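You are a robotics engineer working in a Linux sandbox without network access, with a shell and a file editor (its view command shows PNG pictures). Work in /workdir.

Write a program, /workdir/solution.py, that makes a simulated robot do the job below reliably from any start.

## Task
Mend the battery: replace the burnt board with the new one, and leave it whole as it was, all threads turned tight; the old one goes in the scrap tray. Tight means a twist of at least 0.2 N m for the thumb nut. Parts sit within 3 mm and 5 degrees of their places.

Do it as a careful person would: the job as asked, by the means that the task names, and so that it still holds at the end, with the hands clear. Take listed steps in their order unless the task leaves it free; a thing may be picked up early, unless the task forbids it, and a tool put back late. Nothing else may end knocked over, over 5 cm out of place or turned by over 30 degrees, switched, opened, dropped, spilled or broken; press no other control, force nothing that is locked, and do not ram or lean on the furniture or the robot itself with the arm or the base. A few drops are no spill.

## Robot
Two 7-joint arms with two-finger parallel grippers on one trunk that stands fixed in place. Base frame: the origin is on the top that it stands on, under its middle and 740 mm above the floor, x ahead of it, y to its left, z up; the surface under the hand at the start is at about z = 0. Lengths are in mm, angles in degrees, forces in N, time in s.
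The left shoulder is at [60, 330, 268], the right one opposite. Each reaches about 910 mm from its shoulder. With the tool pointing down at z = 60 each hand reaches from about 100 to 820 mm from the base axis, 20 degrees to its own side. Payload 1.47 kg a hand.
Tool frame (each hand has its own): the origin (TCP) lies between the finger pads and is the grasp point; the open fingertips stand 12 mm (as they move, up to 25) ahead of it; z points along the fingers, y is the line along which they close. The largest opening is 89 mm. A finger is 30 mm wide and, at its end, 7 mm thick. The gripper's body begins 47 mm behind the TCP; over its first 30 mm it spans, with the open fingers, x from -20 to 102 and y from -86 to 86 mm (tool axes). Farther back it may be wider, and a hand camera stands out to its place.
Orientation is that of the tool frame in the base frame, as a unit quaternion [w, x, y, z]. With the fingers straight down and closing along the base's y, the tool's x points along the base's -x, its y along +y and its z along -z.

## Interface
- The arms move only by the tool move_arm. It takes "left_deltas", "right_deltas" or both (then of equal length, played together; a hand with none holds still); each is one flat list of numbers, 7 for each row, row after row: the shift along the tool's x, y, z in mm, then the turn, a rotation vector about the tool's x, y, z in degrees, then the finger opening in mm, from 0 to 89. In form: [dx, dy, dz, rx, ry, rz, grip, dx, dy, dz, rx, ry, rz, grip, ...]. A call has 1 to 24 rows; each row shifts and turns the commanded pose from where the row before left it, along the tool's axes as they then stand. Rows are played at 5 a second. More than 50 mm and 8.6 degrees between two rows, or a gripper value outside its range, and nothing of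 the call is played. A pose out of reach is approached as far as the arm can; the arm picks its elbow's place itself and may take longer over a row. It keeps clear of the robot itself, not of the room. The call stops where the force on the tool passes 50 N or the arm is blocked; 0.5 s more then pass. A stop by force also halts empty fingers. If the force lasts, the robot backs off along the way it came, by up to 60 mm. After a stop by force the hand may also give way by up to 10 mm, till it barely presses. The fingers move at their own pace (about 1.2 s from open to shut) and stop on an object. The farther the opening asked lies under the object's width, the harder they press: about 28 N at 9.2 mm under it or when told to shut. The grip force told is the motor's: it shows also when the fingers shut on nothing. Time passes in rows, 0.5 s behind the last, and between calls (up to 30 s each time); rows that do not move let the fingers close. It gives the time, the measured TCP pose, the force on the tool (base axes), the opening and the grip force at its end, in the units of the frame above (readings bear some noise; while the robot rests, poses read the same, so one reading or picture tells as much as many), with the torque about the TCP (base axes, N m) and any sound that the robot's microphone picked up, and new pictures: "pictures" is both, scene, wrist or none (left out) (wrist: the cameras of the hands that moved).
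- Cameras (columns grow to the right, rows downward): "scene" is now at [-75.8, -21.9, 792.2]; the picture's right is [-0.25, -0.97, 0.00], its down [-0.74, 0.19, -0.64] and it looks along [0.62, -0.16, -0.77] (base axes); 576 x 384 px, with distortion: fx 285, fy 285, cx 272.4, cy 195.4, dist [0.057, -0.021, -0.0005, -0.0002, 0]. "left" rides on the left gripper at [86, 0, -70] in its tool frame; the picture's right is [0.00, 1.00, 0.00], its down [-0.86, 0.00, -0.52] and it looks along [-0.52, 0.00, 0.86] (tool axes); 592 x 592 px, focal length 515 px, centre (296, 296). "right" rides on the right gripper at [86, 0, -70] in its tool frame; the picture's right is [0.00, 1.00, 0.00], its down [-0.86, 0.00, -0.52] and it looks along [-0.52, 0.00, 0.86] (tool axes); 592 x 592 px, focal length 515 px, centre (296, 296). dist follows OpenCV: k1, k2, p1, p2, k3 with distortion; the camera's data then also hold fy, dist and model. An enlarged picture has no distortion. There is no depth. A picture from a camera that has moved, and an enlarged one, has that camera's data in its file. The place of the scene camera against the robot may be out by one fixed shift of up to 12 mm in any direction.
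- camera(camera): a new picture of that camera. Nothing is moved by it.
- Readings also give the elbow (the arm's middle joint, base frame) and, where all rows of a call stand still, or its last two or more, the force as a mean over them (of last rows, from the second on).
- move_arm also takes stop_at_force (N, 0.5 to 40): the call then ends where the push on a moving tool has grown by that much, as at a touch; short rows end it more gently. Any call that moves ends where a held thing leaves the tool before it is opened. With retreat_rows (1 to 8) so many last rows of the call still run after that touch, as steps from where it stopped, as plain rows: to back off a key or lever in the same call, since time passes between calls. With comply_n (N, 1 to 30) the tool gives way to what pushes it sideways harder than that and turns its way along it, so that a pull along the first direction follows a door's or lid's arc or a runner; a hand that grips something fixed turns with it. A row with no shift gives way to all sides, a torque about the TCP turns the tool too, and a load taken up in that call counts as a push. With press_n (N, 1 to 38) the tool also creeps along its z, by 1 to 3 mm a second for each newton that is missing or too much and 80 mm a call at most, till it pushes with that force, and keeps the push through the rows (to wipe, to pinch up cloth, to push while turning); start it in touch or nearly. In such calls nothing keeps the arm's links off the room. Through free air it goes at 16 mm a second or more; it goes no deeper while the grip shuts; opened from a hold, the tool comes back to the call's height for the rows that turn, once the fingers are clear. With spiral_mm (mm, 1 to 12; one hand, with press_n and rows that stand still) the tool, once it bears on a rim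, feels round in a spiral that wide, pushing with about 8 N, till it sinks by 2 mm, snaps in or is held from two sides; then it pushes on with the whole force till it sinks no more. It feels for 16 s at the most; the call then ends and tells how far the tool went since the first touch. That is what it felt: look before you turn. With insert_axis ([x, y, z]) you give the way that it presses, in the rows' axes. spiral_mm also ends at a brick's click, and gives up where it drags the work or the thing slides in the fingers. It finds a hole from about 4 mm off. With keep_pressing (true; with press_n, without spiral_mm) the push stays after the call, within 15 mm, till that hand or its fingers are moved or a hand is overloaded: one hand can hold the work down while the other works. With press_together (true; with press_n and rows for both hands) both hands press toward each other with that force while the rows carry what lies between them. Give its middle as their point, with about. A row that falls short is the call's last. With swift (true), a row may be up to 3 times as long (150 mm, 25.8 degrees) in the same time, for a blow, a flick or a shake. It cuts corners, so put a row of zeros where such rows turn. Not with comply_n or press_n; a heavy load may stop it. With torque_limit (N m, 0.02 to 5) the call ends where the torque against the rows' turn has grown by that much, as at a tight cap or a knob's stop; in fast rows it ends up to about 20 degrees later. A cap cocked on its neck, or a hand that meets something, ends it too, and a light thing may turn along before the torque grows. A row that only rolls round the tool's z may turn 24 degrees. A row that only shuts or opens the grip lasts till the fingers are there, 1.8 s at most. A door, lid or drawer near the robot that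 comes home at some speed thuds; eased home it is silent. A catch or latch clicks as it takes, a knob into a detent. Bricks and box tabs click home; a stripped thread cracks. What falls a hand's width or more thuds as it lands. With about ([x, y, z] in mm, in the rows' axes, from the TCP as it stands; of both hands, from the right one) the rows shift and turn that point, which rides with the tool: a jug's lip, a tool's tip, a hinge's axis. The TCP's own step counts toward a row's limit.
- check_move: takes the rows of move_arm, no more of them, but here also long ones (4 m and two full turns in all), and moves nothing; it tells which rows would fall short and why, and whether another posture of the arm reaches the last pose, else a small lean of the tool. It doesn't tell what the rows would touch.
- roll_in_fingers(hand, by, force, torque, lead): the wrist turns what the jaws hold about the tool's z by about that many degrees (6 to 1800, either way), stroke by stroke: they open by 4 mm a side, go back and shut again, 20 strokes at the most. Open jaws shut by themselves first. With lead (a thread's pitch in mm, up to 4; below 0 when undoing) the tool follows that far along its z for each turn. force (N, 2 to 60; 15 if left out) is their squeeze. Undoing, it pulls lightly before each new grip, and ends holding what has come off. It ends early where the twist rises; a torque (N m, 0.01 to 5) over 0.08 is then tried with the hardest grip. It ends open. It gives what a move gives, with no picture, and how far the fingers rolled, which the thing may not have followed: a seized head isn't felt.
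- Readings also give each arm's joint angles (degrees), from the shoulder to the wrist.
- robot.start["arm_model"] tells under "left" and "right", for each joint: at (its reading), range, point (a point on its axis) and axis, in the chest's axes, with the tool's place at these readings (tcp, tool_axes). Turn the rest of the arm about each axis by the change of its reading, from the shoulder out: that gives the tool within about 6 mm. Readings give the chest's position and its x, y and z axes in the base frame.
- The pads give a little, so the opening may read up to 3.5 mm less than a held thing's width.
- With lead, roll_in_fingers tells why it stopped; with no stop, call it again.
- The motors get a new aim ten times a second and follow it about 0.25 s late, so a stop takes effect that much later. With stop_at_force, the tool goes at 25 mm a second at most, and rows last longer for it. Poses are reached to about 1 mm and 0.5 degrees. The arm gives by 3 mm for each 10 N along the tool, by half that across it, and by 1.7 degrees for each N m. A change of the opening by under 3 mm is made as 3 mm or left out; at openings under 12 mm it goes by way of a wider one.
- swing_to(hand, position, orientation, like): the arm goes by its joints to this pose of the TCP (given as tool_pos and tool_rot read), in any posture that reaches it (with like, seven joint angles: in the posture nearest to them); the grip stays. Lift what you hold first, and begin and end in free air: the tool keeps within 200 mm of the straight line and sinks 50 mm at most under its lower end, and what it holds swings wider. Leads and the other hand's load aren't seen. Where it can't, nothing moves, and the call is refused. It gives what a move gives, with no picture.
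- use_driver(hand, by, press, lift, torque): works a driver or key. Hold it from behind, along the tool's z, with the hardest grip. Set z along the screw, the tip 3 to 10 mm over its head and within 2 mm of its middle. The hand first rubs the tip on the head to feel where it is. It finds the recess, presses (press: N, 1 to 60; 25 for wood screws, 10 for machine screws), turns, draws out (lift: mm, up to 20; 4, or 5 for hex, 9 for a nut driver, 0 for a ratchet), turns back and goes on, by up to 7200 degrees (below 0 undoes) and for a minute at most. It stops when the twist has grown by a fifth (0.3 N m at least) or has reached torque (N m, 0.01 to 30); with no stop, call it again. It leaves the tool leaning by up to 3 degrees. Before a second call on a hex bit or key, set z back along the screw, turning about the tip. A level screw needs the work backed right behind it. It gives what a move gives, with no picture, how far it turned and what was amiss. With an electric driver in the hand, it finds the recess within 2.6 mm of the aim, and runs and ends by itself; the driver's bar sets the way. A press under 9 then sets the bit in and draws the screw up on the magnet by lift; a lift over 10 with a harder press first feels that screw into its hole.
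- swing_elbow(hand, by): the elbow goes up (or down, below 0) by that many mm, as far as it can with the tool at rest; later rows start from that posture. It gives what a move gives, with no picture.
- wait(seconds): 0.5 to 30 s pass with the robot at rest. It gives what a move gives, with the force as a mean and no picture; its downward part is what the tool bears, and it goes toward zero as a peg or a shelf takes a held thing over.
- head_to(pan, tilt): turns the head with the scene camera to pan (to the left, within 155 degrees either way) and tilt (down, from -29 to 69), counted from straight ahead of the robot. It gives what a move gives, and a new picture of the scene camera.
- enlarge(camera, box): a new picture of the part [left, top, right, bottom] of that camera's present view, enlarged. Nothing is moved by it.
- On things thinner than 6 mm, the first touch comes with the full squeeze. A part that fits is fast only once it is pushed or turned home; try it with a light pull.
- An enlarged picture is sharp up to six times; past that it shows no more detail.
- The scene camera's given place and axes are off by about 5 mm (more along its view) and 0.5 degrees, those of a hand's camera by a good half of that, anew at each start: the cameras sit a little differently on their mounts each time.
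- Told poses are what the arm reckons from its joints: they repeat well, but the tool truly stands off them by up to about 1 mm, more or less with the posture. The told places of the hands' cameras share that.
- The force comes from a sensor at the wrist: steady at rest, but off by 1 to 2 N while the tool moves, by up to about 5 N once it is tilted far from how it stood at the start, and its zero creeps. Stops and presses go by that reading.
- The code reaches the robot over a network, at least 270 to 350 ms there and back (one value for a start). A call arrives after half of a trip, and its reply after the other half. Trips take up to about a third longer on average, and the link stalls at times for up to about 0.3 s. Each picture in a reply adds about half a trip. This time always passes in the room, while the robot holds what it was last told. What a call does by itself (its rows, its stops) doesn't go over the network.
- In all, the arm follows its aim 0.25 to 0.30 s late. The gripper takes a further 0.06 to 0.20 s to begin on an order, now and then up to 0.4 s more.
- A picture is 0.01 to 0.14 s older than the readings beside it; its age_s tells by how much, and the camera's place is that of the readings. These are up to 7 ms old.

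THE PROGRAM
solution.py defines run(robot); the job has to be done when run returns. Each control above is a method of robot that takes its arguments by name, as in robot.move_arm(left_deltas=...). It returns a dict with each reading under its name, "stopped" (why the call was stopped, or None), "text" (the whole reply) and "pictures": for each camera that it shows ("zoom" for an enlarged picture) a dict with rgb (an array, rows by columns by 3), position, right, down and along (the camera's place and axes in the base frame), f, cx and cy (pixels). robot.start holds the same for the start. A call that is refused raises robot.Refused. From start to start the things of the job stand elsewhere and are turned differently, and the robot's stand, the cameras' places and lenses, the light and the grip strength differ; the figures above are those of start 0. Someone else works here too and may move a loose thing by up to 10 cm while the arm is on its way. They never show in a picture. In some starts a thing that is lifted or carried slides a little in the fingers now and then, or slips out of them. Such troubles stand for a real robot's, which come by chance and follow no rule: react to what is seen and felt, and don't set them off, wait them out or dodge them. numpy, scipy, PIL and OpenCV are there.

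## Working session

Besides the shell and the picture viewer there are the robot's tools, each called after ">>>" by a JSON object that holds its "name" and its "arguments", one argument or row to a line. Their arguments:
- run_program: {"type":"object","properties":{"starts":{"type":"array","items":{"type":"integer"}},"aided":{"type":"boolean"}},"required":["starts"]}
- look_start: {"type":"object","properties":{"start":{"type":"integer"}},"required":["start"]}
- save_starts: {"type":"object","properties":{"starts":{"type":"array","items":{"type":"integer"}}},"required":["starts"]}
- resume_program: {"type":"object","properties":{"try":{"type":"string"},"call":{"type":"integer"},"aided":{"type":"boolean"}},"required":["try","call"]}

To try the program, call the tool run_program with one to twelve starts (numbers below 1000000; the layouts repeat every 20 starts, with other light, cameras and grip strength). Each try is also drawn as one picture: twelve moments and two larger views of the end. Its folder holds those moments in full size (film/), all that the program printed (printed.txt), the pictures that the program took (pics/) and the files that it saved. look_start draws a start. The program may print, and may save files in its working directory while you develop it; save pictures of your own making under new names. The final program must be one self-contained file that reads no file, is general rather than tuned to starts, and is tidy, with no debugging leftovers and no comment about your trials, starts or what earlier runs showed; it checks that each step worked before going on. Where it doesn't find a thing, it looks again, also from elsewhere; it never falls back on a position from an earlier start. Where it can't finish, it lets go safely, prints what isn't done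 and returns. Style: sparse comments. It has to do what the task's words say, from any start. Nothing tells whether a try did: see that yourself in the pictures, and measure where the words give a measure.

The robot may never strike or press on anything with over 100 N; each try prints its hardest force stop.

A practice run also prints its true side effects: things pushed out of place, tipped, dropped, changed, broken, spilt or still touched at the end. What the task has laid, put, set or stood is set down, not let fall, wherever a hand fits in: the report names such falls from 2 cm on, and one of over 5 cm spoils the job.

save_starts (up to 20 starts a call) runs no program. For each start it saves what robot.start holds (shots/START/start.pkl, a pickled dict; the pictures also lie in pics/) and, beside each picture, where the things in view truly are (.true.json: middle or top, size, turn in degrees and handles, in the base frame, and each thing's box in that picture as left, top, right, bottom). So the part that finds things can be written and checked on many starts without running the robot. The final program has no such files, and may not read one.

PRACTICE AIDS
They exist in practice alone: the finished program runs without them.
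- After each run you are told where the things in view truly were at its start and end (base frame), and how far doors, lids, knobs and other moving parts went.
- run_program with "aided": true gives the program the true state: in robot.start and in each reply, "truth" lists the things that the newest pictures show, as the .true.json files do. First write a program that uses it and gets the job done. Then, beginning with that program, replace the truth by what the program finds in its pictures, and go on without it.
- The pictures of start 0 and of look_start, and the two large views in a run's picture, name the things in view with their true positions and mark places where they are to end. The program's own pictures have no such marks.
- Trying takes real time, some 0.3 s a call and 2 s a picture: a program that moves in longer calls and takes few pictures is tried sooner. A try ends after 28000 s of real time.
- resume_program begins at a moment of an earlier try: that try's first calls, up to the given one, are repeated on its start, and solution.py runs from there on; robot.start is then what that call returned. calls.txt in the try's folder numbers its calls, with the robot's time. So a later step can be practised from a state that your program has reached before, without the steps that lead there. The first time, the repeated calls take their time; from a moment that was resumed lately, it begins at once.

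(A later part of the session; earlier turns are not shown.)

```bash
cd /workdir; cat dev/odd.sh dev/brief.sh; awk '/== fit the new board/{f=1} f' runs/047_start347/log.txt | grep -v "^   sight\|check . ok" | cut -c1-220 | sed 's/q\[[^]]*\]//' | head -150
```

```text
#!/bin/bash
# odd.sh run-prefix... : only the unusual lines
for r in "$@"; do for d in /workdir/runs/$r*; do echo "=== $(basename $d) $(tail -1 $d/calls.txt)"; /workdir/dev/brief.sh $(basename $d)/ 2>/dev/null | awk '
/ check [LR] /{c++; next}
/ way /{next}
/ seen /{ for(i=1;i<=NF;i++) if ($i ~ /^[01]\.[0-9][0-9]$/) { if ($i < 0.8 || $NF != 0) print; break }; next}
/ pack \(/{ if ($NF < 0.7 && $NF > 0) print; next}
/ in hand /{ n=split($0,a,"]"); split(a[3],b," "); if (b[1] < 0.8 || b[2] > 1) print; next}
/ put .*height/{ if ($NF > 1.5 || $NF < -1.5) print; next}
/ nut \[/{ if ($NF > 79 || $0 !~ /\[0\. 0\. 0\.\]/) print; next}
/ spot /{ for(i=1;i<=NF;i++) if ($i ~ /^-?[01]\.[0-9][0-9]$/) { if ($i < 0.65) print; break }; next}
/ == | back | twists| loose | strokes 10| seated| calibrated/{next}
{print} END{print "failed checks:", c+0}' | cut -c1-200; done; done
#!/bin/bash
# brief.sh run [from-step-regex] : decisions, failed checks and unexpected stops, each with the last call number
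awk '/^#/{n=$1} /^#[0-9]+ check . ok/{next} /^#[0-9]+ check/{print substr($0,1,170); next} /^#/{ if ($0 ~ /stopped|REFUSED|heard|sound|left the/ && $0 !~ /TOUCH|torque_limit/) print substr($0,1,330); next} /^      T/{next} /^   sight/{next} /^    ~|^  File|^Traceback|^$/{next} {print n, substr($0,1,200)}' $(ls -d /workdir/runs/${1%/}$([[ $1 == */ ]] || echo "*") | head -1)/log.txt | tr -s ' ' | sed -n "/${2:-.}/,\$p"
== fit the new board
   way new board right 1.4 grip 0/0 (260.7 -120.2 50.0|-90.2 0.0) rolls -60 136 stretch 399 222 z 148
#185 move_ L  t396 n24 g60.0 p[320.4,342.8,452.5] yaw-20.7 tilt4.4  F[-0.4,0.1,-0.1] Mz0.03 gap60.1/0 
#186 move_ L  t399 n8 g60.0 p[218.1,522.6,577.5] yaw29.0 tilt0.3  F[-0.4,-0.2,-0.3] Mz0.00 gap60.1/0 
#188 move_ R  t405 n24 g60.0 p[308.5,-171.0,331.4] yaw22.0 tilt0.1  F[0.1,0.0,-0.3] Mz0.02 gap60.1/0 
#189 move_ R  t410 n19 g60.0 p[195.2,125.5,98.7] yaw133.6 tilt0.1  F[-0.3,-0.1,0.0] Mz0.01 gap60.1/0 
#190 move_ R {'pictures': 'wrist'} t411 n1 g60.0 p[195.3,125.4,99.0] yaw133.6 tilt0.1  F[-0.3,-0.1,-0.1] Mz0.01 gap60.1/0 
   seen new board 1.00 (197.3 134.0 0.2|133.2 0.0) 0
   way new board right 1.4 grip 0/0 (259.9 -121.1 50.0|-89.9 0.0) rolls -60 136 stretch 408 221 z 148
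#192 move_ R  t413 n2 g25.0 p[198.2,133.4,64.5] yaw133.1 tilt0.4  F[0.0,-0.3,0.0] Mz0.01 gap24.9/0 
#193 move_ R  t414 n2 g25.0 p[197.3,134.6,64.5] yaw133.1 tilt0.2  F[-0.1,-0.1,-0.3] Mz0.01 gap24.9/0 
#194 move_ R  t415 n2 g25.0 p[197.2,133.4,65.6] yaw133.1 tilt0.2  F[-0.1,-0.2,-0.3] Mz0.01 gap24.9/0 
#195 move_ R  t417 n2 g25.0 p[197.4,134.6,64.4] yaw133.6 tilt0.3  F[0.0,-0.2,0.0] Mz0.01 gap24.9/0 
#196 move_ R {'stop_at_force': 8} t419 n9 g25.0 p[197.2,134.1,28.3] yaw133.6 tilt0.3  F[-0.3,-0.3,-0.2] Mz0.01 gap24.9/0 
#197 move_ R  t421 n1 g6.0 p[197.3,134.1,28.4] yaw133.6 tilt0.3  F[0.0,-0.2,0.2] Mz0.01 gap18.0/28 
      T (newboa,[197,135,8],134,0)
#198 move_ R {'stop_at_force': 12} t423 n5 g6.0 p[196.9,134.6,48.2] yaw133.6 tilt0.3  F[-0.1,-0.4,-0.6] Mz0.01 gap18.0/29 
      T (newboa,[196,135,28],134,0)
#199 move_ R  t424 n2 g6.0 p[197.5,134.5,83.9] yaw133.6 tilt0.2  F[-0.3,-0.1,-0.6] Mz0.01 gap18.0/28 
      T (newboa,[197,135,64],134,0)
#201 move_ R  t427 n24 g6.0 p[215.8,91.4,148.7] yaw96.6 tilt0.2  F[0.1,0.1,0.1] Mz0.02 gap5.9/0 stopped in row 7 (right hand): the held thing left the tool; the commanded pose is now the measured o
      T (newboa,[257,134,8],75,180)
   MISSING new board
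#202 move_ R  t429 n2 g6.0 p[215.2,91.6,188.9] yaw96.6 tilt0.2  F[0.0,-0.2,-0.1] Mz0.01 gap5.9/0 
#204 move_ R  t431 n3 g89.0 p[215.7,90.9,240.2] yaw96.6 tilt0.1  F[0.1,-0.2,-0.2] Mz0.01 gap88.9/0 
#205 move_ R {'pictures': 'wrist'} t432 n1 g89.0 p[215.7,90.9,239.8] yaw96.6 tilt0.1  F[0.0,-0.3,-0.2] Mz0.02 gap88.9/0 
   seen new board 0.54 (256.7 132.5 15.2|74.7 0.5) 0
#207 move_ R  t438 n17 g89.0 p[215.1,91.7,239.8] yaw-23.3 tilt0.1  F[-0.1,-0.3,0.1] Mz0.00 gap88.9/0 
#208 move_ R {'pictures': 'wrist'} t439 n1 g89.0 p[215.1,91.7,239.8] yaw-23.2 tilt0.1  F[-0.3,-0.2,-0.2] Mz0.01 gap88.9/0 
   seen new board 0.60 (256.7 132.3 14.9|74.7 0.9) 0
#210 move_ R  t445 n17 g89.0 p[215.9,91.9,239.8] yaw96.5 tilt0.1  F[-0.1,-0.1,0.0] Mz0.01 gap88.9/0 
#211 move_ R {'pictures': 'wrist'} t446 n1 g89.0 p[215.8,91.9,239.8] yaw96.3 tilt0.1  F[0.2,-0.3,0.1] Mz0.00 gap88.9/0 
   seen new board 0.60 (256.7 132.3 14.9|74.7 0.9) 0
#213 move_ R  t450 n7 g89.0 p[215.6,90.5,380.0] yaw96.3 tilt0.1  F[-0.1,-0.2,-0.2] Mz0.01 gap88.9/0 
#214 move_ R {'pictures': 'wrist'} t452 n1 g89.0 p[215.6,90.5,379.8] yaw96.3 tilt0.1  F[0.1,0.0,-0.3] Mz0.01 gap88.9/0 
   seen new board 0.62 (255.7 134.1 24.5|74.3 6.4) 0
#216 move_ R  t458 n17 g89.0 p[215.9,91.4,379.5] yaw-23.4 tilt0.2  F[-0.1,-0.1,-0.4] Mz0.01 gap88.9/0 
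#217 move_ R {'pictures': 'wrist'} t459 n1 g89.0 p[215.9,91.4,379.5] yaw-23.4 tilt0.2  F[0.1,-0.1,-0.1] Mz0.01 gap88.9/0 
   seen new board 0.62 (255.7 134.1 24.5|74.3 6.4) 0
   seen new board 0.62 (255.7 134.1 24.5|74.3 6.4) 0
   way new board right 0.4 grip 0/0 (259.9 -121.1 50.0|-89.9 0.0) rolls -9 136 stretch 447 221 z 148
#219 move_ R  t465 n18 g60.0 p[266.4,136.3,121.8] yaw74.2 tilt6.3  F[0.3,-0.3,-0.2] Mz0.00 gap60.1/0 
#220 move_ R {'pictures': 'wrist'} t466 n1 g60.0 p[266.4,136.3,122.2] yaw74.2 tilt6.3  F[0.3,-0.1,-0.2] Mz0.01 gap60.1/0 
   seen new board 0.72 (256.9 132.8 14.9|74.7 0.5) 0
   way new board right 0.4 grip 0/0 (259.9 -121.1 50.0|-89.9 0.0) rolls -8 136 stretch 425 221 z 148
#222 move_ R  t469 n3 g25.0 p[255.9,132.8,79.0] yaw74.7 tilt0.6  F[0.2,-0.2,-0.1] Mz0.01 gap24.9/0 
#223 move_ R  t470 n2 g25.0 p[257.2,131.8,79.1] yaw74.7 tilt0.6  F[0.2,0.2,0.0] Mz0.00 gap24.9/0 
#224 move_ R  t471 n2 g25.0 p[256.0,132.7,80.0] yaw74.7 tilt0.3  F[0.1,0.0,0.1] Mz0.00 gap24.9/0 
#225 move_ R  t473 n2 g25.0 p[257.3,132.9,80.3] yaw74.7 tilt0.6  F[0.0,-0.2,0.0] Mz0.00 gap24.9/0 
#226 move_ R {'stop_at_force': 8} t476 n10 g25.0 p[257.2,132.6,43.0] yaw74.7 tilt0.6  F[-0.2,-0.4,0.0] Mz0.00 gap24.9/0 
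#227 move_ R  t477 n1 g6.0 p[256.9,132.6,43.5] yaw74.7 tilt0.6  F[0.0,-0.1,-0.1] Mz0.01 gap5.9/0 
#228 move_ R  t479 n1 g25.0 p[256.9,132.6,43.4] yaw74.7 tilt0.6  F[0.1,0.1,-0.2] Mz0.01 gap24.9/0 
#229 move_ R  t480 n3 g25.0 p[256.5,132.4,113.8] yaw74.7 tilt0.6  F[0.1,-0.2,-0.1] Mz0.00 gap24.9/0 
   MISSING new board
#230 move_ R  t482 n2 g25.0 p[256.0,132.5,153.5] yaw74.7 tilt0.6  F[0.0,-0.1,0.0] Mz0.00 gap24.9/0 
#232 move_ R  t484 n5 g89.0 p[256.8,132.7,240.2] yaw74.6 tilt0.3  F[0.1,-0.2,-0.3] Mz0.00 gap88.9/0 
#233 move_ R {'pictures': 'wrist'} t485 n1 g89.0 p[256.9,132.7,239.9] yaw74.6 tilt0.3  F[0.0,-0.2,-0.1] Mz0.00 gap88.9/0 
   seen new board 0.62 (256.9 133.0 16.5|74.8 1.5) 0
#235 move_ R  t491 n17 g89.0 p[256.5,132.7,239.6] yaw-45.6 tilt0.2  F[0.0,-0.2,-0.3] Mz0.00 gap88.9/0 
#236 move_ R {'pictures': 'wrist'} t492 n1 g89.0 p[256.6,132.6,239.6] yaw-45.6 tilt0.2  F[0.0,-0.3,-0.1] Mz0.00 gap88.9/0 
   seen new board 0.62 (256.9 133.0 16.5|74.8 1.5) 0
#238 move_ R  t498 n17 g89.0 p[256.7,132.7,239.6] yaw74.5 tilt0.3  F[0.2,-0.2,0.0] Mz0.00 gap88.9/0 
#239 move_ R {'pictures': 'wrist'} t499 n1 g89.0 p[256.7,132.7,239.7] yaw74.4 tilt0.3  F[0.0,-0.4,0.0] Mz0.00 gap88.9/0 
   seen new board 0.62 (256.9 132.8 16.4|74.8 1.1) 0
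#241 move_ R  t503 n7 g89.0 p[256.5,132.5,380.1] yaw74.4 tilt0.3  F[0.0,-0.1,-0.1] Mz0.00 gap88.9/0 
#242 move_ R {'pictures': 'wrist'} t504 n1 g89.0 p[256.6,132.4,379.6] yaw74.4 tilt0.3  F[0.0,-0.3,-0.3] Mz0.00 gap88.9/0 
   seen new board 0.62 (256.7 133.2 19.2|74.7 1.6) 0
#244 move_ R  t511 n17 g89.0 p[257.2,132.3,379.4] yaw-45.5 tilt0.3  F[0.1,-0.1,0.1] Mz0.00 gap88.9/0 
#245 move_ R {'pictures': 'wrist'} t512 n1 g89.0 p[257.0,132.4,379.3] yaw-45.4 tilt0.2  F[0.0,-0.3,-0.1] Mz0.00 gap88.9/0 
   seen new board 0.62 (256.7 133.2 19.2|74.7 1.6) 0
   seen new board 0.62 (256.7 133.2 19.2|74.7 1.6) 0
   way new board right 1.8 grip 0/15 (259.9 -121.1 50.0|-89.9 0.0) rolls -10 142 stretch 358 274 z 149
#247 move_ R  t518 n18 g60.0 p[251.4,110.4,117.4] yaw74.6 tilt16.5  F[0.1,0.0,0.3] Mz0.01 gap60.1/0 
#248 move_ R {'pictures': 'wrist'} t519 n1 g60.0 p[251.4,110.5,117.8] yaw74.6 tilt16.5  F[-0.1,0.0,0.2] Mz0.00 gap60.1/0 
   seen new board 0.61 (257.2 132.7 15.2|-105.3 0.5) 0
   way new board right 1.8 grip 0/15 (259.9 -121.1 50.0|-89.9 0.0) rolls 173 142 stretch 494 274 z 149
   way new board left 1.4 grip 0/0 (259.9 -121.1 50.0|-89.9 0.0) rolls 60 24 stretch 206 421 z 148
#251 move_ R  t526 n24 g60.0 p[230.8,-503.6,559.5] yaw-34.7 tilt1.0  F[-0.9,-0.1,-0.3] Mz0.00 gap60.1/0 
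#252 move_ R  t528 n2 g60.0 p[219.8,-522.1,577.2] yaw-40.3 tilt0.2  F[-0.2,-0.1,0.3] Mz-0.01 gap60.1/0 
#254 move_ L  t533 n23 g60.0 p[257.0,131.0,114.0] yaw-105.4 tilt0.6  F[-0.3,0.5,-0.1] Mz-0.01 gap60.1/0 
#255 move_ L {'pictures': 'wrist'} t535 n1 g60.0 p[257.2,131.1,114.2] yaw-105.3 tilt0.5  F[-0.3,0.6,-0.1] Mz-0.01 gap60.1/0 
   seen new board 0.62 (257.6 133.3 14.2|-105.4 0.5) 0
   way new board left 1.4 grip 0/0 (260.7 -120.2 50.0|-90.2 0.0) rolls 61 24 stretch 202 421 z 148
#257 move_ L  t537 n2 g25.0 p[258.0,133.9,79.1] yaw-105.3 tilt0.6  F[-0.4,0.4,-0.1] Mz0.00 gap24.9/0 
#258 move_ L  t538 n2 g25.0 p[258.1,133.1,78.1] yaw-105.3 tilt0.8  F[-0.3,0.5,-0.1] Mz-0.01 gap24.9/0 
#259 move_ L  t539 n2 g25.0 p[257.0,133.8,79.3] yaw-105.3 tilt0.3  F[-0.2,0.5,-0.2] Mz0.00 gap24.9/0 
#260 move_ L  t541 n2 g25.0 p[256.9,134.2,77.9] yaw-105.8 tilt0.3  F[-0.4,0.5,-0.1] Mz0.00 gap24.9/0 
#261 move_ L {'stop_at_force': 8} t543 n9 g25.0 p[257.6,133.7,42.3] yaw-105.8 tilt0.3  F[-0.6,0.6,0.1] Mz0.00 gap24.9/0 
#262 move_ L  t545 n1 g6.0 p[257.6,133.7,42.4] yaw-105.8 tilt0.3  F[-0.6,0.7,0.2] Mz0.00 gap5.9/0 
#263 move_ L  t546 n1 g25.0 p[257.6,133.7,42.4] yaw-105.8 tilt0.3  F[-0.5,0.6,0.2] Mz0.00 gap24.9/0 
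#264 move_ L  t548 n3 g25.0 p[257.3,134.8,112.2] yaw-105.8 tilt0.3  F[-0.4,0.6,0.0] Mz0.00 gap25.3/0 
   MISSING new board
#265 move_ L  t549 n2 g25.0 p[256.9,134.4,152.7] yaw-105.8 tilt0.3  F[-0.4,0.5,0.1] Mz0.00 gap25.3/0 
#267 move_ L  t552 n5 g89.0 p[256.5,133.0,239.6] yaw-105.8 tilt0.4  F[-0.4,0.7,-0.1] Mz-0.01 gap88.9/0 
#268 move_ L {'pictures': 'wrist'} t553 n1 g89.0 p[256.6,133.0,239.5] yaw-105.8 tilt0.4  F[-0.4,0.7,0.0] Mz0.00 gap88.9/0 
   seen new board 0.61 (257.6 133.4 14.7|74.6 1.0) 0
#270 move_ L  t560 n24 g89.0 p[257.3,133.3,240.0] yaw66.5 tilt0.3  F[-0.3,0.7,0.0] Mz-0.01 gap88.9/0 
#271 move_ L  t562 n5 g89.0 p[257.2,133.0,240.2] yaw94.9 tilt0.2  F[-0.4,0.8,-0.1] Mz-0.01 gap88.9/0 
#272 move_ L {'pictures': 'wrist'} t563 n1 g89.0 p[257.2,133.0,240.3] yaw94.9 tilt0.3  F[-0.4,0.8,0.1] Mz-0.01 gap88.9/0 
   seen new board 0.70 (258.2 134.5 15.1|74.7 0.7) 0
#273 swing L {'by': 300} t566 n0 g p[257.2,132.9,240.1] yaw94.9 tilt0.4  F[-0.5,0.8,0.1] Mz-0.01 gap88.9/0 left hand out of reach, approached as far as the arm can: row 1
#275 move_ L  t572 n24 g89.0 p[257.2,133.0,239.9] yaw-85.1 tilt0.4  F[-0.3,0.7,0.1] Mz0.00 gap88.9/0 
#276 move_ L  t575 n9 g89.0 p[256.9,133.2,240.0] yaw-144.9 tilt0.5  F[-0.3,0.7,0.2] Mz0.00 gap88.9/0 
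#277 move_ L {'pictures': 'wrist'} t576 n1 g89.0 p[256.9,133.2,239.9] yaw-144.7 tilt0.5  F[-0.4,0.7,0.1] Mz-0.01 gap88.9/0 
   seen new board 0.70 (258.2 134.5 15.1|74.7 0.7) 0
#278 swing L {'by': 300} t578 n0 g p[257.0,133.1,240.2] yaw-144.8 tilt0.4  F[-0.4,0.7,0.1] Mz0.00 gap88.9/0 left hand out of reach, approached as far as the arm can: row 1
#280 move_ L  t581 n7 g89.0 p[256.5,133.5,379.9] yaw-144.8 tilt0.6  F[-0.2,0.8,0.2] Mz-0.01 gap88.9/0 
#281 move_ L {'pictures': 'wrist'} t582 n1 g89.0 p[256.5,133.5,379.6] yaw-144.7 tilt0.6  F[-0.3,0.7,0.2] Mz-0.01 gap88.9/0 
   seen new board 0.70 (258.2 134.5 15.1|74.7 0.7) 0
#283 move_ L  t589 n24 g89.0 p[256.6,133.2,380.3] yaw35.3 tilt0.3  F[-0.4,0.7,0.2] Mz0.00 gap88.9/0 
#284 move_ L  t592 n9 g89.0 p[256.4,133.4,379.8] yaw95.3 tilt0.3  F[-0.2,0.8,0.2] Mz-0.01 gap88.9/0 
#285 move_ L {'pictures': 'wrist'} t593 n1 g89.0 p[256.5,133.4,379.9] yaw95.1 tilt0.3  F[-0.3,0.7,0.2] Mz-0.01 gap88.9/0 
   seen new board 0.71 (258.7 134.6 16.4|-105.3 1.4) 0
   seen new board 0.71 (258.7 134.6 16.4|-105.3 1.4) 0
   way new board left 1.4 grip 0/15 (260.7 -120.2 50.0|-90.2 0.0) rolls 73 28 stretch 184 361 z 149
#286 swing L {'by': 300} t597 n0 g p[256.6,133.2,379.8] yaw95.1 tilt0.2  F[-0.5,0.7,0.2] Mz0.00 gap88.9/0 left hand out of reach, approached as far as the arm can: row 1
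#288 move_ L  t603 n24 g60.0 p[264.5,149.6,182.4] yaw-77.4 tilt12.0  F[-0.2,0.6,0.0] Mz0.02 gap60.1/0 
#289 move_ L  t605 n6 g60.0 p[266.1,152.8,116.1] yaw-105.0 tilt14.3  F[0.0,0.6,0.1] Mz0.02 gap60.1/0 
#290 move_ L {'pictures': 'wrist'} t606 n1 g60.0 p[266.1,152.8,116.2] yaw-105.0 tilt14.3  F[0.0,0.6,0.1] Mz0.02 gap60.1/0 
   seen new board 0.62 (257.2 132.7 14.7|-105.4 0.2) 0
   way new board left 1.4 grip 0/15 (260.7 -120.2 50.0|-90.2 0.0) rolls 73 28 stretch 177 361 z 149
#292 move_ L  t608 n2 g25.0 p[261.4,143.9,80.9] yaw-105.5 tilt15.0  F[0.0,0.6,0.2] Mz0.03 gap24.9/0 
#293 move_ L  t610 n2 g25.0 p[260.3,143.8,80.9] yaw-105.4 tilt15.0  F[0.0,0.6,-0.1] Mz0.02 gap24.9/0 
#294 move_ L {'stop_at_force': 8} t612 n9 g25.0 p[257.2,135.4,45.5] yaw-105.4 tilt15.0  F[-0.1,0.6,0.0] Mz0.03 gap24.9/0 
#295 move_ L  t614 n1 g6.0 p[257.3,135.3,45.7] yaw-105.5 tilt15.0  F[-0.1,0.6,0.0] Mz0.03 gap5.9/0 
#296 move_ L  t616 n1 g25.0 p[257.4,134.9,46.4] yaw-105.5 tilt15.0  F[0.0,0.6,-0.1] Mz0.02 gap24.9/0 
#297 move_ L  t617 n3 g25.0 p[262.4,152.7,113.5] yaw-105.4 tilt15.0  F[-0.1,0.5,-0.2] Mz0.02 gap24.9/0 
   MISSING new board
#298 move_ L  t618 n2 g25.0 p[261.6,152.7,154.2] yaw-105.4 tilt15.0  F[-0.1,0.5,-0.2] Mz0.02 gap24.9/0 
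#299 swing L {'by': 300} t620 n0 g p[262.2,152.5,153.4] yaw-105.5 tilt15.1  F[-0.1,0.5,-0.2] Mz0.02 gap24.9/0 left hand out of reach, approached as far as the arm can: row 1
#301 move_ L  t622 n5 g89.0 p[257.3,132.9,239.7] yaw-115.8 tilt0.4  F[-0.5,0.7,0.2] Mz0.00 gap88.9/0 
#302 move_ L {'pictures': 'wrist'} t624 n1 g89.0 p[257.4,132.9,239.5] yaw-115.8 tilt0.3  F[-0.5,0.5,0.1] Mz0.00 gap88.9/0 
   seen new board 0.62 (257.6 133.6 14.8|-105.4 0.4) 0
#304 move_ L  t630 n24 g89.0 p[257.2,132.5,239.4] yaw64.9 tilt0.3  F[-0.4,0.9,-0.1] Mz0.00 gap88.9/0 
#305 move_ L  t632 n5 g89.0 p[257.2,132.8,239.1] yaw94.6 tilt0.4  F[-0.6,0.7,0.2] Mz-0.01 gap88.9/0 
#306 move_ L {'pictures': 'wrist'} t634 n1 g89.0 p[257.1,132.8,239.2] yaw94.6 tilt0.4  F[-0.6,0.7,0.2] Mz0.00 gap88.9/0 
   seen new board 0.70 (258.0 134.9 14.9|-105.3 0.6) 0
#307 swing L {'by': 300} t638 n0 g p[257.5,132.8,239.4] yaw95.1 tilt0.4  F[-0.6,0.6,0.2] Mz-0.01 gap88.9/0 left hand out of reach, approached as far as the arm can: row 1
#309 move_ L  t644 n24 g89.0 p[257.1,132.6,239.6] yaw-85.1 tilt0.6  F[-0.7,0.7,0.3] Mz0.00 gap88.9/0 
#310 move_ L  t646 n9 g89.0 p[257.6,132.6,239.3] yaw-145.2 tilt0.3  F[-0.5,0.7,0.1] Mz0.00 gap88.9/0 
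#311 move_ L {'pictures': 'wrist'} t647 n1 g89.0 p[257.5,132.7,239.2] yaw-145.2 tilt0.3  F[-0.7,0.6,0.1] Mz0.00 gap88.9/0 
   seen new board 0.70 (258.0 134.9 14.9|-105.3 0.6) 0
#312 swing L {'by': 300} t650 n0 g p[257.5,132.7,239.2] yaw-145.2 tilt0.3  F[-0.6,0.6,0.1] Mz-0.01 gap88.9/0 left hand out of reach, approached as far as the arm can: row 1
#314 move_ L  t652 n7 g89.0 p[256.4,132.4,379.7] yaw-145.2 tilt0.3  F[-0.7,0.5,-0.1] Mz-0.01 gap88.9/0 
#315 move_ L {'pictures': 'wrist'} t654 n1 g89.0 p[256.4,132.6,379.3] yaw-145.1 tilt0.3  F[-0.7,0.4,0.0] Mz-0.01 gap88.9/0 
   seen new board 0.70 (258.0 134.9 14.9|-105.3 0.6) 0
#317 move_ L  t661 n24 g89.0 p[256.5,132.8,379.4] yaw34.9 tilt0.5  F[-0.7,0.8,0.1] Mz-0.01 gap88.9/0 
#318 move_ L  t663 n9 g89.0 p[256.4,132.8,379.2] yaw94.9 tilt0.6  F[-0.7,0.7,0.2] Mz0.00 gap88.9/0 
#319 move_ L {'pictures': 'wrist'} t664 n1 g89.0 p[256.4,132.7,379.2] yaw94.8 tilt0.6  F[-0.7,0.8,0.2] Mz0.00 gap88.9/0 
   seen new board 0.71 (258.8 134.2 16.4|74.7 0.6) 0
```

View /workdir/runs/047_start347/film.png

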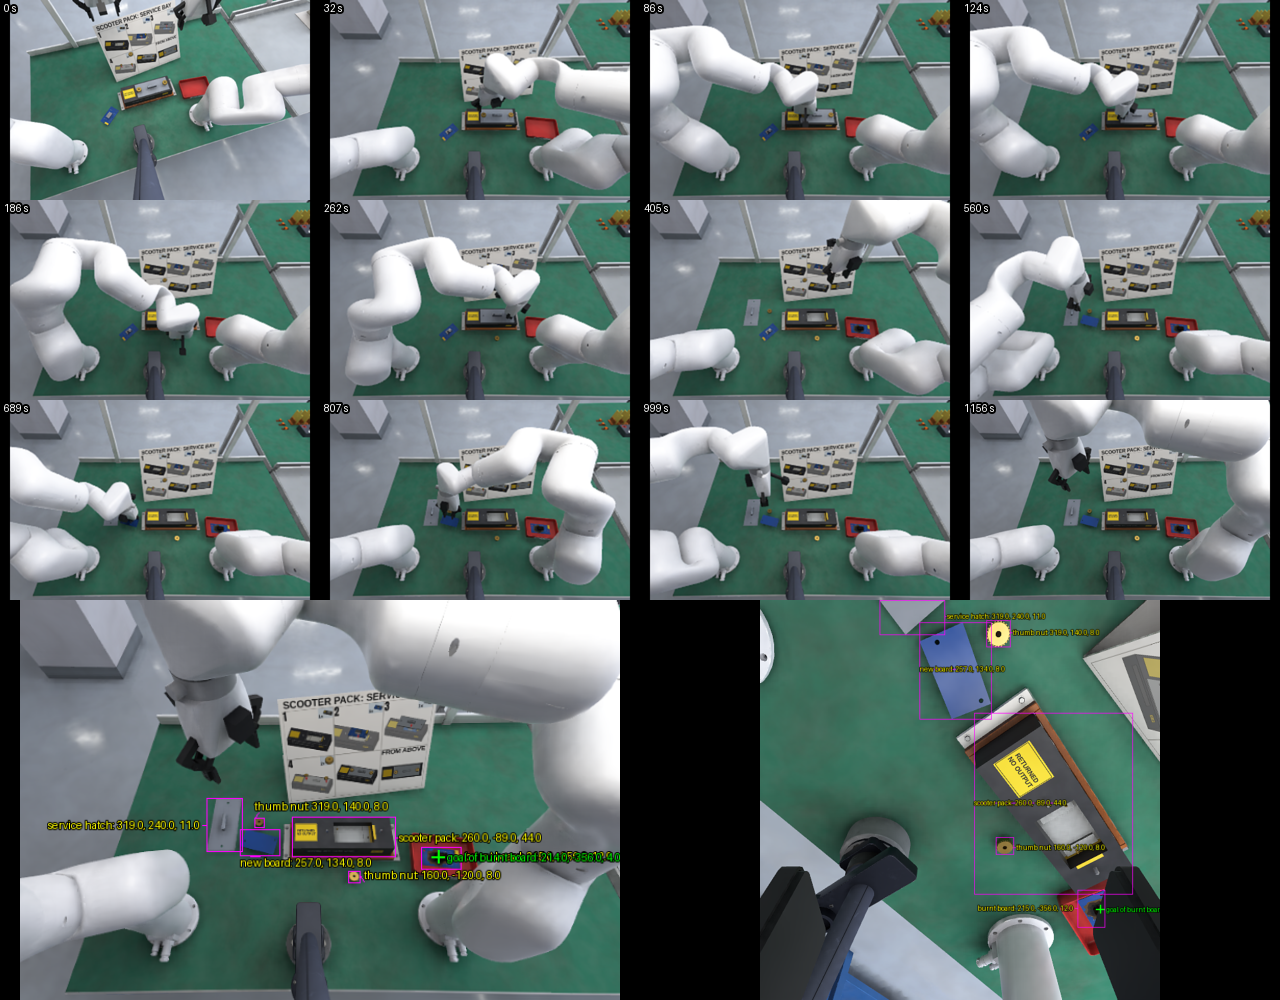

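```bash
cd /workdir
cat dev/d_shapes.py; ls runs/047_start347/pics | sed -n 30,70p | tr '\n' ' '
```

```text
# ---------------------------------------------------------------- shapes

# A patch is a level set of points that should show one colour. A rim is the edge of a face, across
# which a layer of the picture falls; where the side wall shows beside the face, it is sought `drop`
# lower, or not at all. Bumps are parts that stand up and may hide a rim.
Patch = namedtuple("Patch", "colour weight points")
Rim = namedtuple("Rim", "layer drop points normals up", defaults=[Z])
Shape = namedtuple("Shape", "symmetry patches rims bumps", defaults=[()])


def patch(colour, weight, xs, ys, z):
    return Patch(colour, weight, lattice(xs, ys, [z]))


def rectangle(x, y, length, width, z, step=4.0):
    points, normals = [], []
    for normal, along, out, span in ((X, Y, length, width), (Y, X, width, length)):
        for sign, t in itertools.product((-1, 1), np.linspace(-0.45, 0.45, max(2, int(span / step)))):
            points.append((x, y, z) + sign * normal * out / 2 + along * span * t)
            normals.append(sign * normal)
    return np.array(points), np.array(normals)


def circle(x, y, radius, z, count, hole=False):
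    angles = np.arange(count) * 2 * np.pi / count
    spokes = np.column_stack([np.cos(angles), np.sin(angles), np.zeros(count)])
    return (x, y, z) + radius * spokes, -spokes if hole else spokes


def border(colour, weight, length, width, z, step):
    return Patch(colour, weight, rectangle(0, 0, length, width, z, step)[0])


def moved(rims, T):
    return [Rim(layer, drop, apply(T, points), normals @ T[:3, :3].T, T[:3, :3] @ up)
            for layer, drop, points, normals, up in rims]


PACK_TOP, HATCH_TOP, STUD_TOP, BOARD_SEAT, TRAY_FLOOR = 68.0, 72.0, 80.0, 50.0, 4.0
BAY_X, STUDS_X = 30.0, (-40.0, 100.0)
PACK_ROOF = lattice((-130, 130), (-45, 45), [PACK_TOP])
BAY_MOUTH = lattice((BAY_X - 51, BAY_X + 51), (-29, 29), [PACK_TOP])
LABEL = lattice((-123.6, -64.8), (-25.3, 25.3), [PACK_TOP])
LEAFLET_SLOPE = np.tan(np.radians(30))

NUT = Shape(0, [
    Patch("yellow", 2, circle(0, 0, 8.5, 15, 12)[0]),
    Patch("not yellow", 1, circle(0, 0, 24, 8, 16)[0]),
], [
    Rim("warm", None, *circle(0, 0, 12.3, 15, 48)),
    Rim("light", 0, *circle(0, 0, 3.2, 15, 24, hole=True)),
])
HELD_NUT = NUT._replace(rims=[Rim("warm", 0, *circle(0, 0, 12.0, 15, 48)), NUT.rims[1]])
UPTURNED_NUT = NUT._replace(rims=[Rim("warm", None, *circle(0, 0, 12.3, 10.8, 48)), NUT.rims[1]])
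STANDING_NUT = Shape(360, [
    patch("yellow", 1, (-3, 0, 3), (-3, 3), 25),
    patch("yellow", 1, (-3, 3), (-9, 9), 21.5),
    patch("yellow", 1, [7.7], (-3, 0, 3), 19.5),
    patch("not yellow", 1, [-8], (-3, 0, 3), 21),
    patch("not yellow", 1, (-8.5, 8.5), (-10, 10), 20),
    NUT.patches[1],
], moved([
    Rim("warm", None, *circle(0, 0, 12.5, 5.3, 48)),
    Rim("warm", None, *circle(0, 0, 12.5, -5.3, 48), -Z),
    Rim("warm", None, *circle(0, 0, 7.2, -9.7, 24), -Z),
    Rim("light", 0, *circle(0, 0, 3.2, 5.3, 16, hole=True)),
    Rim("light", 0, *circle(0, 0, 3.2, -9.7, 16, hole=True), -Z),
], pose((0, 0, 12.7), (0, -90, 0))) + [
    Rim("warm", 0, lattice(range(-4, 5, 2), [13.2 * side], [15]), np.tile(side * Y, (5, 1))) for side in (-1, 1)
])
HATCH = Shape(180, [
    border("grey", 2, 160, 66, 4, 12),
    patch("grey", 1, (-50, -40, 40, 50), (-18, 0, 18), 4),
    border("not grey", 3, 180, 85, 2, 12),
], [
    Rim("light", None, *rectangle(0, 0, 170.3, 76.3, 4)),
    Rim("light", 0, *circle(-70, 0, 3.9, 4, 16, hole=True)),
    Rim("light", 0, *circle(70, 0, 3.9, 4, 16, hole=True)),
])
BOARD = Shape(360, [
    border("blue", 2, 86, 44, 2, 10),
    patch("yellow", 1, (38, 42), (7, 13, 19), 8),
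    border("not blue", 2, 112, 68, 0, 10),
], [
    Rim("bluish", 2, *rectangle(0, 0, 96, 52, 2, 2.5)),
    Rim("bluish", 0, *circle(-40, 16, 2.6, 2, 10, hole=True)),
    Rim("bluish", 0, *circle(40, -8, 2.6, 2, 10, hole=True)),
], [lattice((-15, 15), (-9, 9), (2, 16)), lattice((35, 45), (3, 25), (2, 9))])
NEW_BOARD = BOARD._replace(patches=BOARD.patches + [
    patch("grey", 0.7, (-10, 0, 10), (-5.2, -1.7, 1.7, 5.2), 16), border("not red", 0.7, 124, 80, 0, 20)])
BURNT_BOARD = BOARD._replace(patches=BOARD.patches + [patch("not grey", 0.7, (-10, 0, 10), (-5.2, 1.7, 5.2), 16)])
TRAY = Shape(180, [
    border("red", 2, 146, 96, 28, 12),
    border("not red", 1, 182, 132, 15, 12),
], [
    Rim("reddish", None, *rectangle(0, 0, 160, 110, 29)),
])
PACK = Shape(360, [], [
    Rim("warm", 0, *rectangle(-94.2, 0, 58.8, 50.6, PACK_TOP, 2.5)),
    Rim("slate", None, *rectangle(0, 0, 259.8, 89.8, PACK_TOP)),
])
CLOSED_PACK = Shape(360, [
    patch("yellow", 2, (-113, -93, -73), (-17, 0, 17), PACK_TOP),
    patch("not yellow", 1, (-113, -93, -73), (-37, 37), PACK_TOP),
    patch("yellow", 1, np.add.outer(STUDS_X, (-6, 6)).ravel(), (-6, 6), 87),
    patch("grey", 2, np.arange(-15, 80, 15), (-28, -18, 18, 28), HATCH_TOP),
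    border("green", 2, 380, 220, 0, 30),
], PACK.rims + moved(HATCH.rims[:1], pose((BAY_X, 0, PACK_TOP)))
   + [rim for x in STUDS_X for rim in moved(NUT.rims, pose((x, 0, HATCH_TOP)))])
OPEN_PACK = Shape(360, [], PACK.rims + [Rim("warm", 0, *rectangle(BAY_X + 54, 0, 6.4, 40.3, PACK_TOP, 2.0))])
LEAFLET = Shape(360, [
    patch("green", 3, np.arange(-200, 201, 25), (-108, -125), 0),
    patch("green", 2, (-240, -222, 222, 240), (-105, -90, -70), 0),
    patch("grey", 2, np.arange(-200, 201, 25), [-96 + 12 * LEAFLET_SLOPE], 12),
    patch("not green", 1, np.arange(-195, 196, 65), [-96 + 45 * LEAFLET_SLOPE], 45),
    patch("not green", 2, np.arange(-195, 196, 65), [-96 + 245 * LEAFLET_SLOPE], 245),
    patch("yellow", 1, (-175, -168, -38, -30), [-96 + 76 * LEAFLET_SLOPE], 76),
    patch("yellow", 0.5, (87, 97), [-96 + 58 * LEAFLET_SLOPE], 58),
], [])


# ---------------------------------------------------------------- finding and measuring

def evidence(views, colour, points):
    """+1 where the points show this colour, -1 where they don't, 0 where no view has them."""
    seen = [view.in_sight(points) for view in views]
    votes = np.array([(2 * view.read(colour, view.project(points)) - 1) * s for view, s in zip(views, seen)])
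    mean = votes.sum(0) / np.maximum(np.sum(seen, axis=0), 1)
    mat = {"green": 1, "not green": -1}.get(colour, 0)
    return np.where((mat * votes).max(0) > 0.8, mat, mean)  # mat that one view shows may be hidden in the others


def likeness(shape, views, T):
    return np.average([evidence(views, p.colour, apply(T, p.points)).mean() for p in shape.patches],
                      weights=[p.weight for p in shape.patches])


def search(shape, views, centre, radius, z=0.0, step=4.0, within=None, yaws=None):
    """The most likely level pose at height z around centre, and its likeness from -1 to 1."""
    pad = int(max(norm(p.points[:, :2]).max() for p in shape.patches) / step) + 2
    inner = 2 * int(radius / step) + 1
    axis = (np.arange(inner + 2 * pad) - pad - inner // 2) * step
    grid = np.stack(np.meshgrid(centre[0] + axis, centre[1] + axis, [z], indexing="ij"), -1)[:, :, 0]
    maps = [np.float32(evidence(views, p.colour, grid + Z * p.points[0, 2]) * p.weight / len(p.points))
            for p in shape.patches]
    barred = 0 if within is None else 100 * ~within(grid[pad:-pad, pad:-pad])
    best, turn = (-np.inf, None), min(10.0, np.degrees(2.0 / pad))
    for yaw in np.arange(*(yaws or (0, max(shape.symmetry, 1))), turn):
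        total = np.zeros((inner, inner), np.float32)
        for votes, p in zip(maps, shape.patches):
            for i, j, _ in np.rint(apply(flat(0, 0, 0, yaw), p.points) / step).astype(int) + pad:
                total += votes[i:i + inner, j:j + inner]
        total = cv2.GaussianBlur(total, (0, 0), 0.7) - barred
        i, j = np.unravel_index(total.argmax(), total.shape)
        if total[i, j] > best[0]:
            best = total[i, j], flat(*grid[i + pad, j + pad], yaw)
    return best[1], likeness(shape, views, best[1])


def edge_points(view, T, rim, reach):
    """Rim points, the pixels where they are seen, the direction across the edge, and how many were due."""
    to_eye = unit(apply(inv(T), view.camera[:3, 3]) - rim.points)
    face, wall = to_eye @ rim.up > 0.15, (to_eye * rim.normals).sum(1) > 0
    points = rim.points - np.outer(wall, rim.up) * (rim.drop or 0)
    due = view.in_sight(apply(T, points), reach + 2) & view.in_sight(apply(T, points + 1.5 * rim.normals))
    due &= face != wall if rim.drop is None else face
    points, normals = points[due], rim.normals[due]
    pixels = view.project(apply(T, points))
    along, outward = np.cross(rim.up, normals), normals + rim.up * (rim.drop is None)
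    across = unit(view.project(apply(T, points + 0.1 * along)) - pixels)[:, ::-1] * (1, -1)
    across *= np.sign(((view.project(apply(T, points + 0.1 * outward)) - pixels) * across).sum(1))[:, None]
    offsets = np.arange(-reach - 2, reach + 2.1, 0.5)
    profile = view.read(rim.layer, pixels[:, None] + offsets[:, None] * across[:, None])
    fall, offsets = profile[:, :-4] - profile[:, 4:], offsets[2:-2]
    peak = (fall * (1 - 0.4 * (offsets / (reach + 1)) ** 2))[:, 2:-2].argmax(1) + 2
    near = peak[:, None] + np.arange(-2, 3)
    top = np.take_along_axis(fall, near, 1)
    weights = np.maximum(top - top.min(1, keepdims=True), 1e-6)
    found = pixels + across * ((weights * offsets[near]).sum(1) / weights.sum(1))[:, None]
    clear = (top[:, 2] > 0.08) & (top[:, 2] >= top[:, [0, 4]].max(1))
    return points[clear], found[clear], across[clear], len(points)


def fit(shape, views, start, play, reaches=(12, 7, 4, 3), mount_play=None):
    """Refine a pose on the edges. Returns it with the share of edge points that agree.

    play is how far the pose may be off: mm along and degrees about its x, y, z.
    With mount_play the mounting of the views' hand camera is refined as well.
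    """
    scale = np.array([*play, *(mount_play or ())], float)
    arm = views[0].arm
    mount = arm and arm.mount

    def placed(x):
        change = x * scale
        if mount_play:
            arm.mount = mount @ pose(change[6:9], change[9:])
        return start @ pose(change[:3], change[3:6])

    def misses(x):
        T = placed(x)
        return np.concatenate([((view.project(apply(T, points)) - found) * across).sum(1)
                               for view, points, found, across in matches])

    def cost(x):
        miss = misses(x)
        return np.concatenate([np.sign(miss) * np.sqrt(np.log1p((miss / width) ** 2)), x])

    x = np.zeros(len(scale))
    for reach in reaches:
        matches, due, width = [], 0, reach / 4
        T = placed(x)
        for view in views:
            for bump in shape.bumps:
                view = view.behind(apply(T, bump))
            points, found, across, counts = zip(*[edge_points(view, T, rim, reach) for rim in shape.rims])
            matches.append((view, np.vstack(points), np.vstack(found), np.vstack(across)))
            due += sum(counts)
        x = least_squares(cost, x, max_nfev=12).x
    return placed(x), (abs(misses(x)) < 1.5).sum() / max(due, 20)


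054_left.png 102_left.json 102_left.png 112_left.json 112_left.png 117_left.json 117_left.png 153_left.json 153_left.png 163_left.json 163_left.png 167_left.json 167_left.png 180_left.json 180_left.png 190_left.json 190_left.png 198_left.json 198_left.png 213_left.json 213_left.png 221_left.json 221_left.png 229_right.json 229_right.png 245_right.json 245_right.png 248_right.json 248_right.png 251_right.json 251_right.png 255_right.json 255_right.png 258_right.json 258_right.png 261_right.json 261_right.png 275_right.json 275_right.png 278_right.json 278_right.png 
```

```bash
cd /workdir; cat dev/c_view.py dev/vt.py
```

```text
# ---------------------------------------------------------------- pictures

def ramp(value, low, high):
    return np.clip((value - low) / (high - low), 0, 1)


class View:
    """One picture with its camera, its colour classes and what the fingers hide."""

    def __init__(self, picture, arm=None):
        self.told = pose(picture["position"])
        self.told[:3, :3] = Rotation.from_matrix(
            np.column_stack([picture[k] for k in ("right", "down", "along")])).as_matrix()
        self.arm = arm
        if arm:
            self.tool, self.gap = arm.tool, arm.gap
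        self.focal = np.array([picture["f"], picture.get("fy", picture["f"])])
        self.middle = np.array([picture["cx"], picture["cy"]]) - 0.5
        self.dist = picture.get("dist", np.zeros(5))
        self.rgb = cv2.GaussianBlur(np.float32(picture["rgb"]), (0, 0), 0.6)
        self.layers = self.classify()
        self.layers["covered"] = np.zeros(self.rgb.shape[:2], np.float32)
        self.layers["roof"] = np.full(self.rgb.shape[:2], -1000, np.float32)

    def classify(self):
        r, g, b = np.moveaxis(self.rgb, 2, 0) + 4
        top, low = np.maximum(np.maximum(r, g), b), np.minimum(np.minimum(r, g), b)
        green = ramp((g - np.maximum(r, (r + 3 * b) / 4)) / top, 0.08, 0.16) * ramp(top, 30, 45)
        level = np.median(g[green > 0.9]) if (green > 0.9).mean() > 0.03 else 115.0
        plain = 1 - ramp((top - low) / top, 0.2, 0.32)
        return {
            "green": green,
            "yellow": (ramp((np.minimum(r, g) - b) / top, 0.12, 0.25)
                       * ramp(g / r, 0.55, 0.65) * ramp(r / g, 0.85, 0.95)),
            "blue": ramp((b - g) / top, 0.06, 0.16) * ramp((b - r) / top, 0.1, 0.2),
            "red": ramp((r - g) / top, 0.3, 0.45) * ramp((b - g) / top, -0.16, -0.1),
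            "grey": plain * ramp(g / level, 0.8, 1.0),
            "light": g / level,
            "warm": cv2.morphologyEx(((r + g) / 2 - b) / level, cv2.MORPH_CLOSE, np.ones((5, 5))),
            "bluish": (b - g) / level,
            "reddish": (r - g) / level,
            "slate": -(abs(r - g) + g / 2) / level,
        }

    @property
    def camera(self):
        return self.told @ self.arm.mount if self.arm else self.told

    def project(self, points):
        p = apply(inv(self.camera), points)
        xy = p[..., :2] / np.maximum(p[..., 2:], 1.0)
        rr = np.minimum((xy ** 2).sum(-1, keepdims=True), 2.0)
        return xy * (1 + self.dist[0] * rr + self.dist[1] * rr ** 2) * self.focal + self.middle

    def shadow(self, points, margin):
        """The pixels that the body spanned by the points takes up, with a margin that may be below 0."""
        mask = np.zeros_like(self.layers["covered"])
        ahead = apply(inv(self.camera), points)[:, 2] > 10
        if ahead.any():
            outline = cv2.convexHull(np.int32(self.project(points[ahead]).clip(-9999, 9999)))
            cv2.fillConvexPoly(mask, outline, 1.0)
            cv2.polylines(mask, [outline], True, float(margin > 0), 2 * abs(margin))
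        return mask

    def changed(self, **layers):
        view = copy.copy(self)
        view.layers = dict(self.layers, **layers)
        return view

    def behind(self, points):
        return self.changed(covered=np.maximum(self.layers["covered"], self.shadow(points, 4)))

    def under(self, roof, opening):
        """This view without what lies beneath a level roof, unless it shows through the opening."""
        hides = self.shadow(roof, 4) > self.shadow(opening, -4)
        return self.changed(roof=np.where(hides, roof[0, 2] - 4, self.layers["roof"]))

    def without_label(self, corners):
        """This view with a yellow label dulled, but not what lies on it."""
        inside = (self.shadow(corners, 6) > 0) & (self.layers["yellow"] > 0.1)
        if inside.sum() < 20:
            return self
        paper = np.uint8(inside & (norm(self.rgb - np.median(self.rgb[inside], axis=0)) < 45))
        rest = 1 - cv2.dilate(cv2.morphologyEx(paper, cv2.MORPH_CLOSE, np.ones((9, 9))), np.ones((2, 2)))
        return self.changed(yellow=self.layers["yellow"] * rest, warm=self.layers["warm"] * rest)

    def in_sight(self, points, margin=2):
        pixels = self.project(points)
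        seen = (pixels >= margin).all(-1) & (pixels <= np.array(self.rgb.shape[1::-1]) - 1 - margin).all(-1)
        seen &= (self.read("covered", pixels) < 0.5) & (self.read("roof", pixels) < points[..., 2])
        if self.arm:
            eye = apply(inv(self.tool), self.camera[:3, 3])
            ray = apply(inv(self.tool), points) - eye
            ahead, across = np.maximum(ray[..., 2], 1e-3), np.maximum(-ray[..., 0], 1e-3)
            enters = (eye[0] - FINGER_HALF - 3) / across
            leaves = np.minimum(np.minimum((eye[0] + FINGER_HALF + 3) / across, (TIP + 1 - eye[2]) / ahead), 1)
            between = abs(eye[1] + leaves * ray[..., 1]) < self.gap / 2 - 2
            beside = abs(eye[1] + enters * ray[..., 1]) > self.gap / 2 + 17 - 0.3 * (eye[2] + enters * ahead)
            seen &= (leaves < enters) | between | beside
        return seen

    def read(self, layer, pixels):
        if layer.startswith("not "):
            return 1 - self.read(layer[4:], pixels)
        return ndimage.map_coordinates(self.layers[layer], [pixels[..., 1], pixels[..., 0]], order=1, mode="nearest")


"""offline helpers"""
import sys,json,glob,pickle,os,time
os.chdir('/workdir'); sys.path.insert(0,'dev')
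for f in ('a_geom','b_arm','c_view','d_shapes'):
    if os.path.exists(f'dev/{f}.py'): exec(compile(open(f'dev/{f}.py').read(),f,'exec'))
from table import truth
np.set_printoptions(precision=2,suppress=True,linewidth=200)
CAM=pose((86,0,-70)); CAM[:3,:3]=Rotation.from_matrix(np.array([[0,1,0],[-.8565,0,-.516],[-.516,0,.8565]]).T).as_matrix()
class FakeArm:
    def __init__(s): s.mount=np.eye(4); s.gap=89; s.tool=np.eye(4)
def load(f,gap=89,arm=None):
    c=json.load(open(f+'.json')); c['rgb']=cv2.imread(f+'.png')[...,::-1]
    if 'scene' in f: return View(c)
    arm=arm or FakeArm(); arm.gap=gap
    v=View(c,arm); v.tool=v.told@inv(CAM); return v
def classes(v):
    o=np.zeros_like(v.rgb)
    for k,c in dict(green=(0,160,0),yellow=(255,255,0),blue=(0,0,255),red=(255,0,0),grey=(170,170,170)).items(): o+=v.layers[k][...,None]*c
    return np.clip(o,0,255).astype('u1')
def sheet(ims,cols,w,out='tmp/a.png'):
    ims=[cv2.resize(np.uint8(i),(w,int(w*i.shape[0]/i.shape[1])),interpolation=cv2.INTER_AREA) for i in ims]
    h=max(i.shape[0] for i in ims); ims=[np.pad(i,((0,h-i.shape[0]),(0,0),(0,0))) for i in ims]
    while len(ims)%cols: ims.append(ims[0]*0)
    cv2.imwrite(out,np.vstack([np.hstack(ims[j:j+cols]) for j in range(0,len(ims),cols)])[...,::-1])
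def show(T): return '(%.2f %.2f %.2f | yaw %.2f tilt %.2f)'%(*T[:3,3],yaw_of(T),tilt_of(T))
def draw(v,shape,T,k=1,reach=3):
    o=cv2.resize(np.uint8(v.rgb),None,fx=k,fy=k,interpolation=cv2.INTER_CUBIC)
    for rim in shape.rims:
        for p in v.project(apply(T,rim.points)): cv2.circle(o,tuple(np.int32((p+.5)*k)),0,(0,255,255),-1)
        P,f,a,n=edge_points(v,T,rim,reach)
        for p,m in zip(f,((v.project(apply(T,P))-f)*a).sum(1)): cv2.circle(o,tuple(np.int32((p+.5)*k)),1,(255,0,255) if abs(m)<1 else (255,0,0),-1)
    return o
def resid(views,shape,T):
    for rim in shape.rims:
        out=[]
        for v in views:
            P,f,a,n=edge_points(v,T,rim,3); m=-((v.project(apply(T,P))-f)*a).sum(1)
            out.append('%3d/%3d %5.2f±%.2f'%(len(m),n,np.median(m),np.std(m)) if len(m) else '      -           ')
        print('  %-10s'%rim.layer,*out)
def sides(views,rim,T,reach=5):
    """edge offsets in mm, by outward normal"""
    for v in views:
        P,f,a,n=edge_points(v,T,rim,reach)
        if not len(P): continue
        idx=[np.argmin(norm(rim.points[:,:2]-p[:2])) for p in P]; N=rim.normals[idx]
        p0=v.project(apply(T,P)); k=((v.project(apply(T,P+.1*N))-p0)*a).sum(1)/.1; d=((f-p0)*a).sum(1)/k
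        print('   ',*['%s %5.2f(%2d)'%(nm,np.median(d[N@e>.7]),(N@e>.7).sum()) if (N@e>.7).sum()>2 else nm+'    -     ' for nm,e in (('-x',-X),('+x',X),('-y',-Y),('+y',Y))])
```

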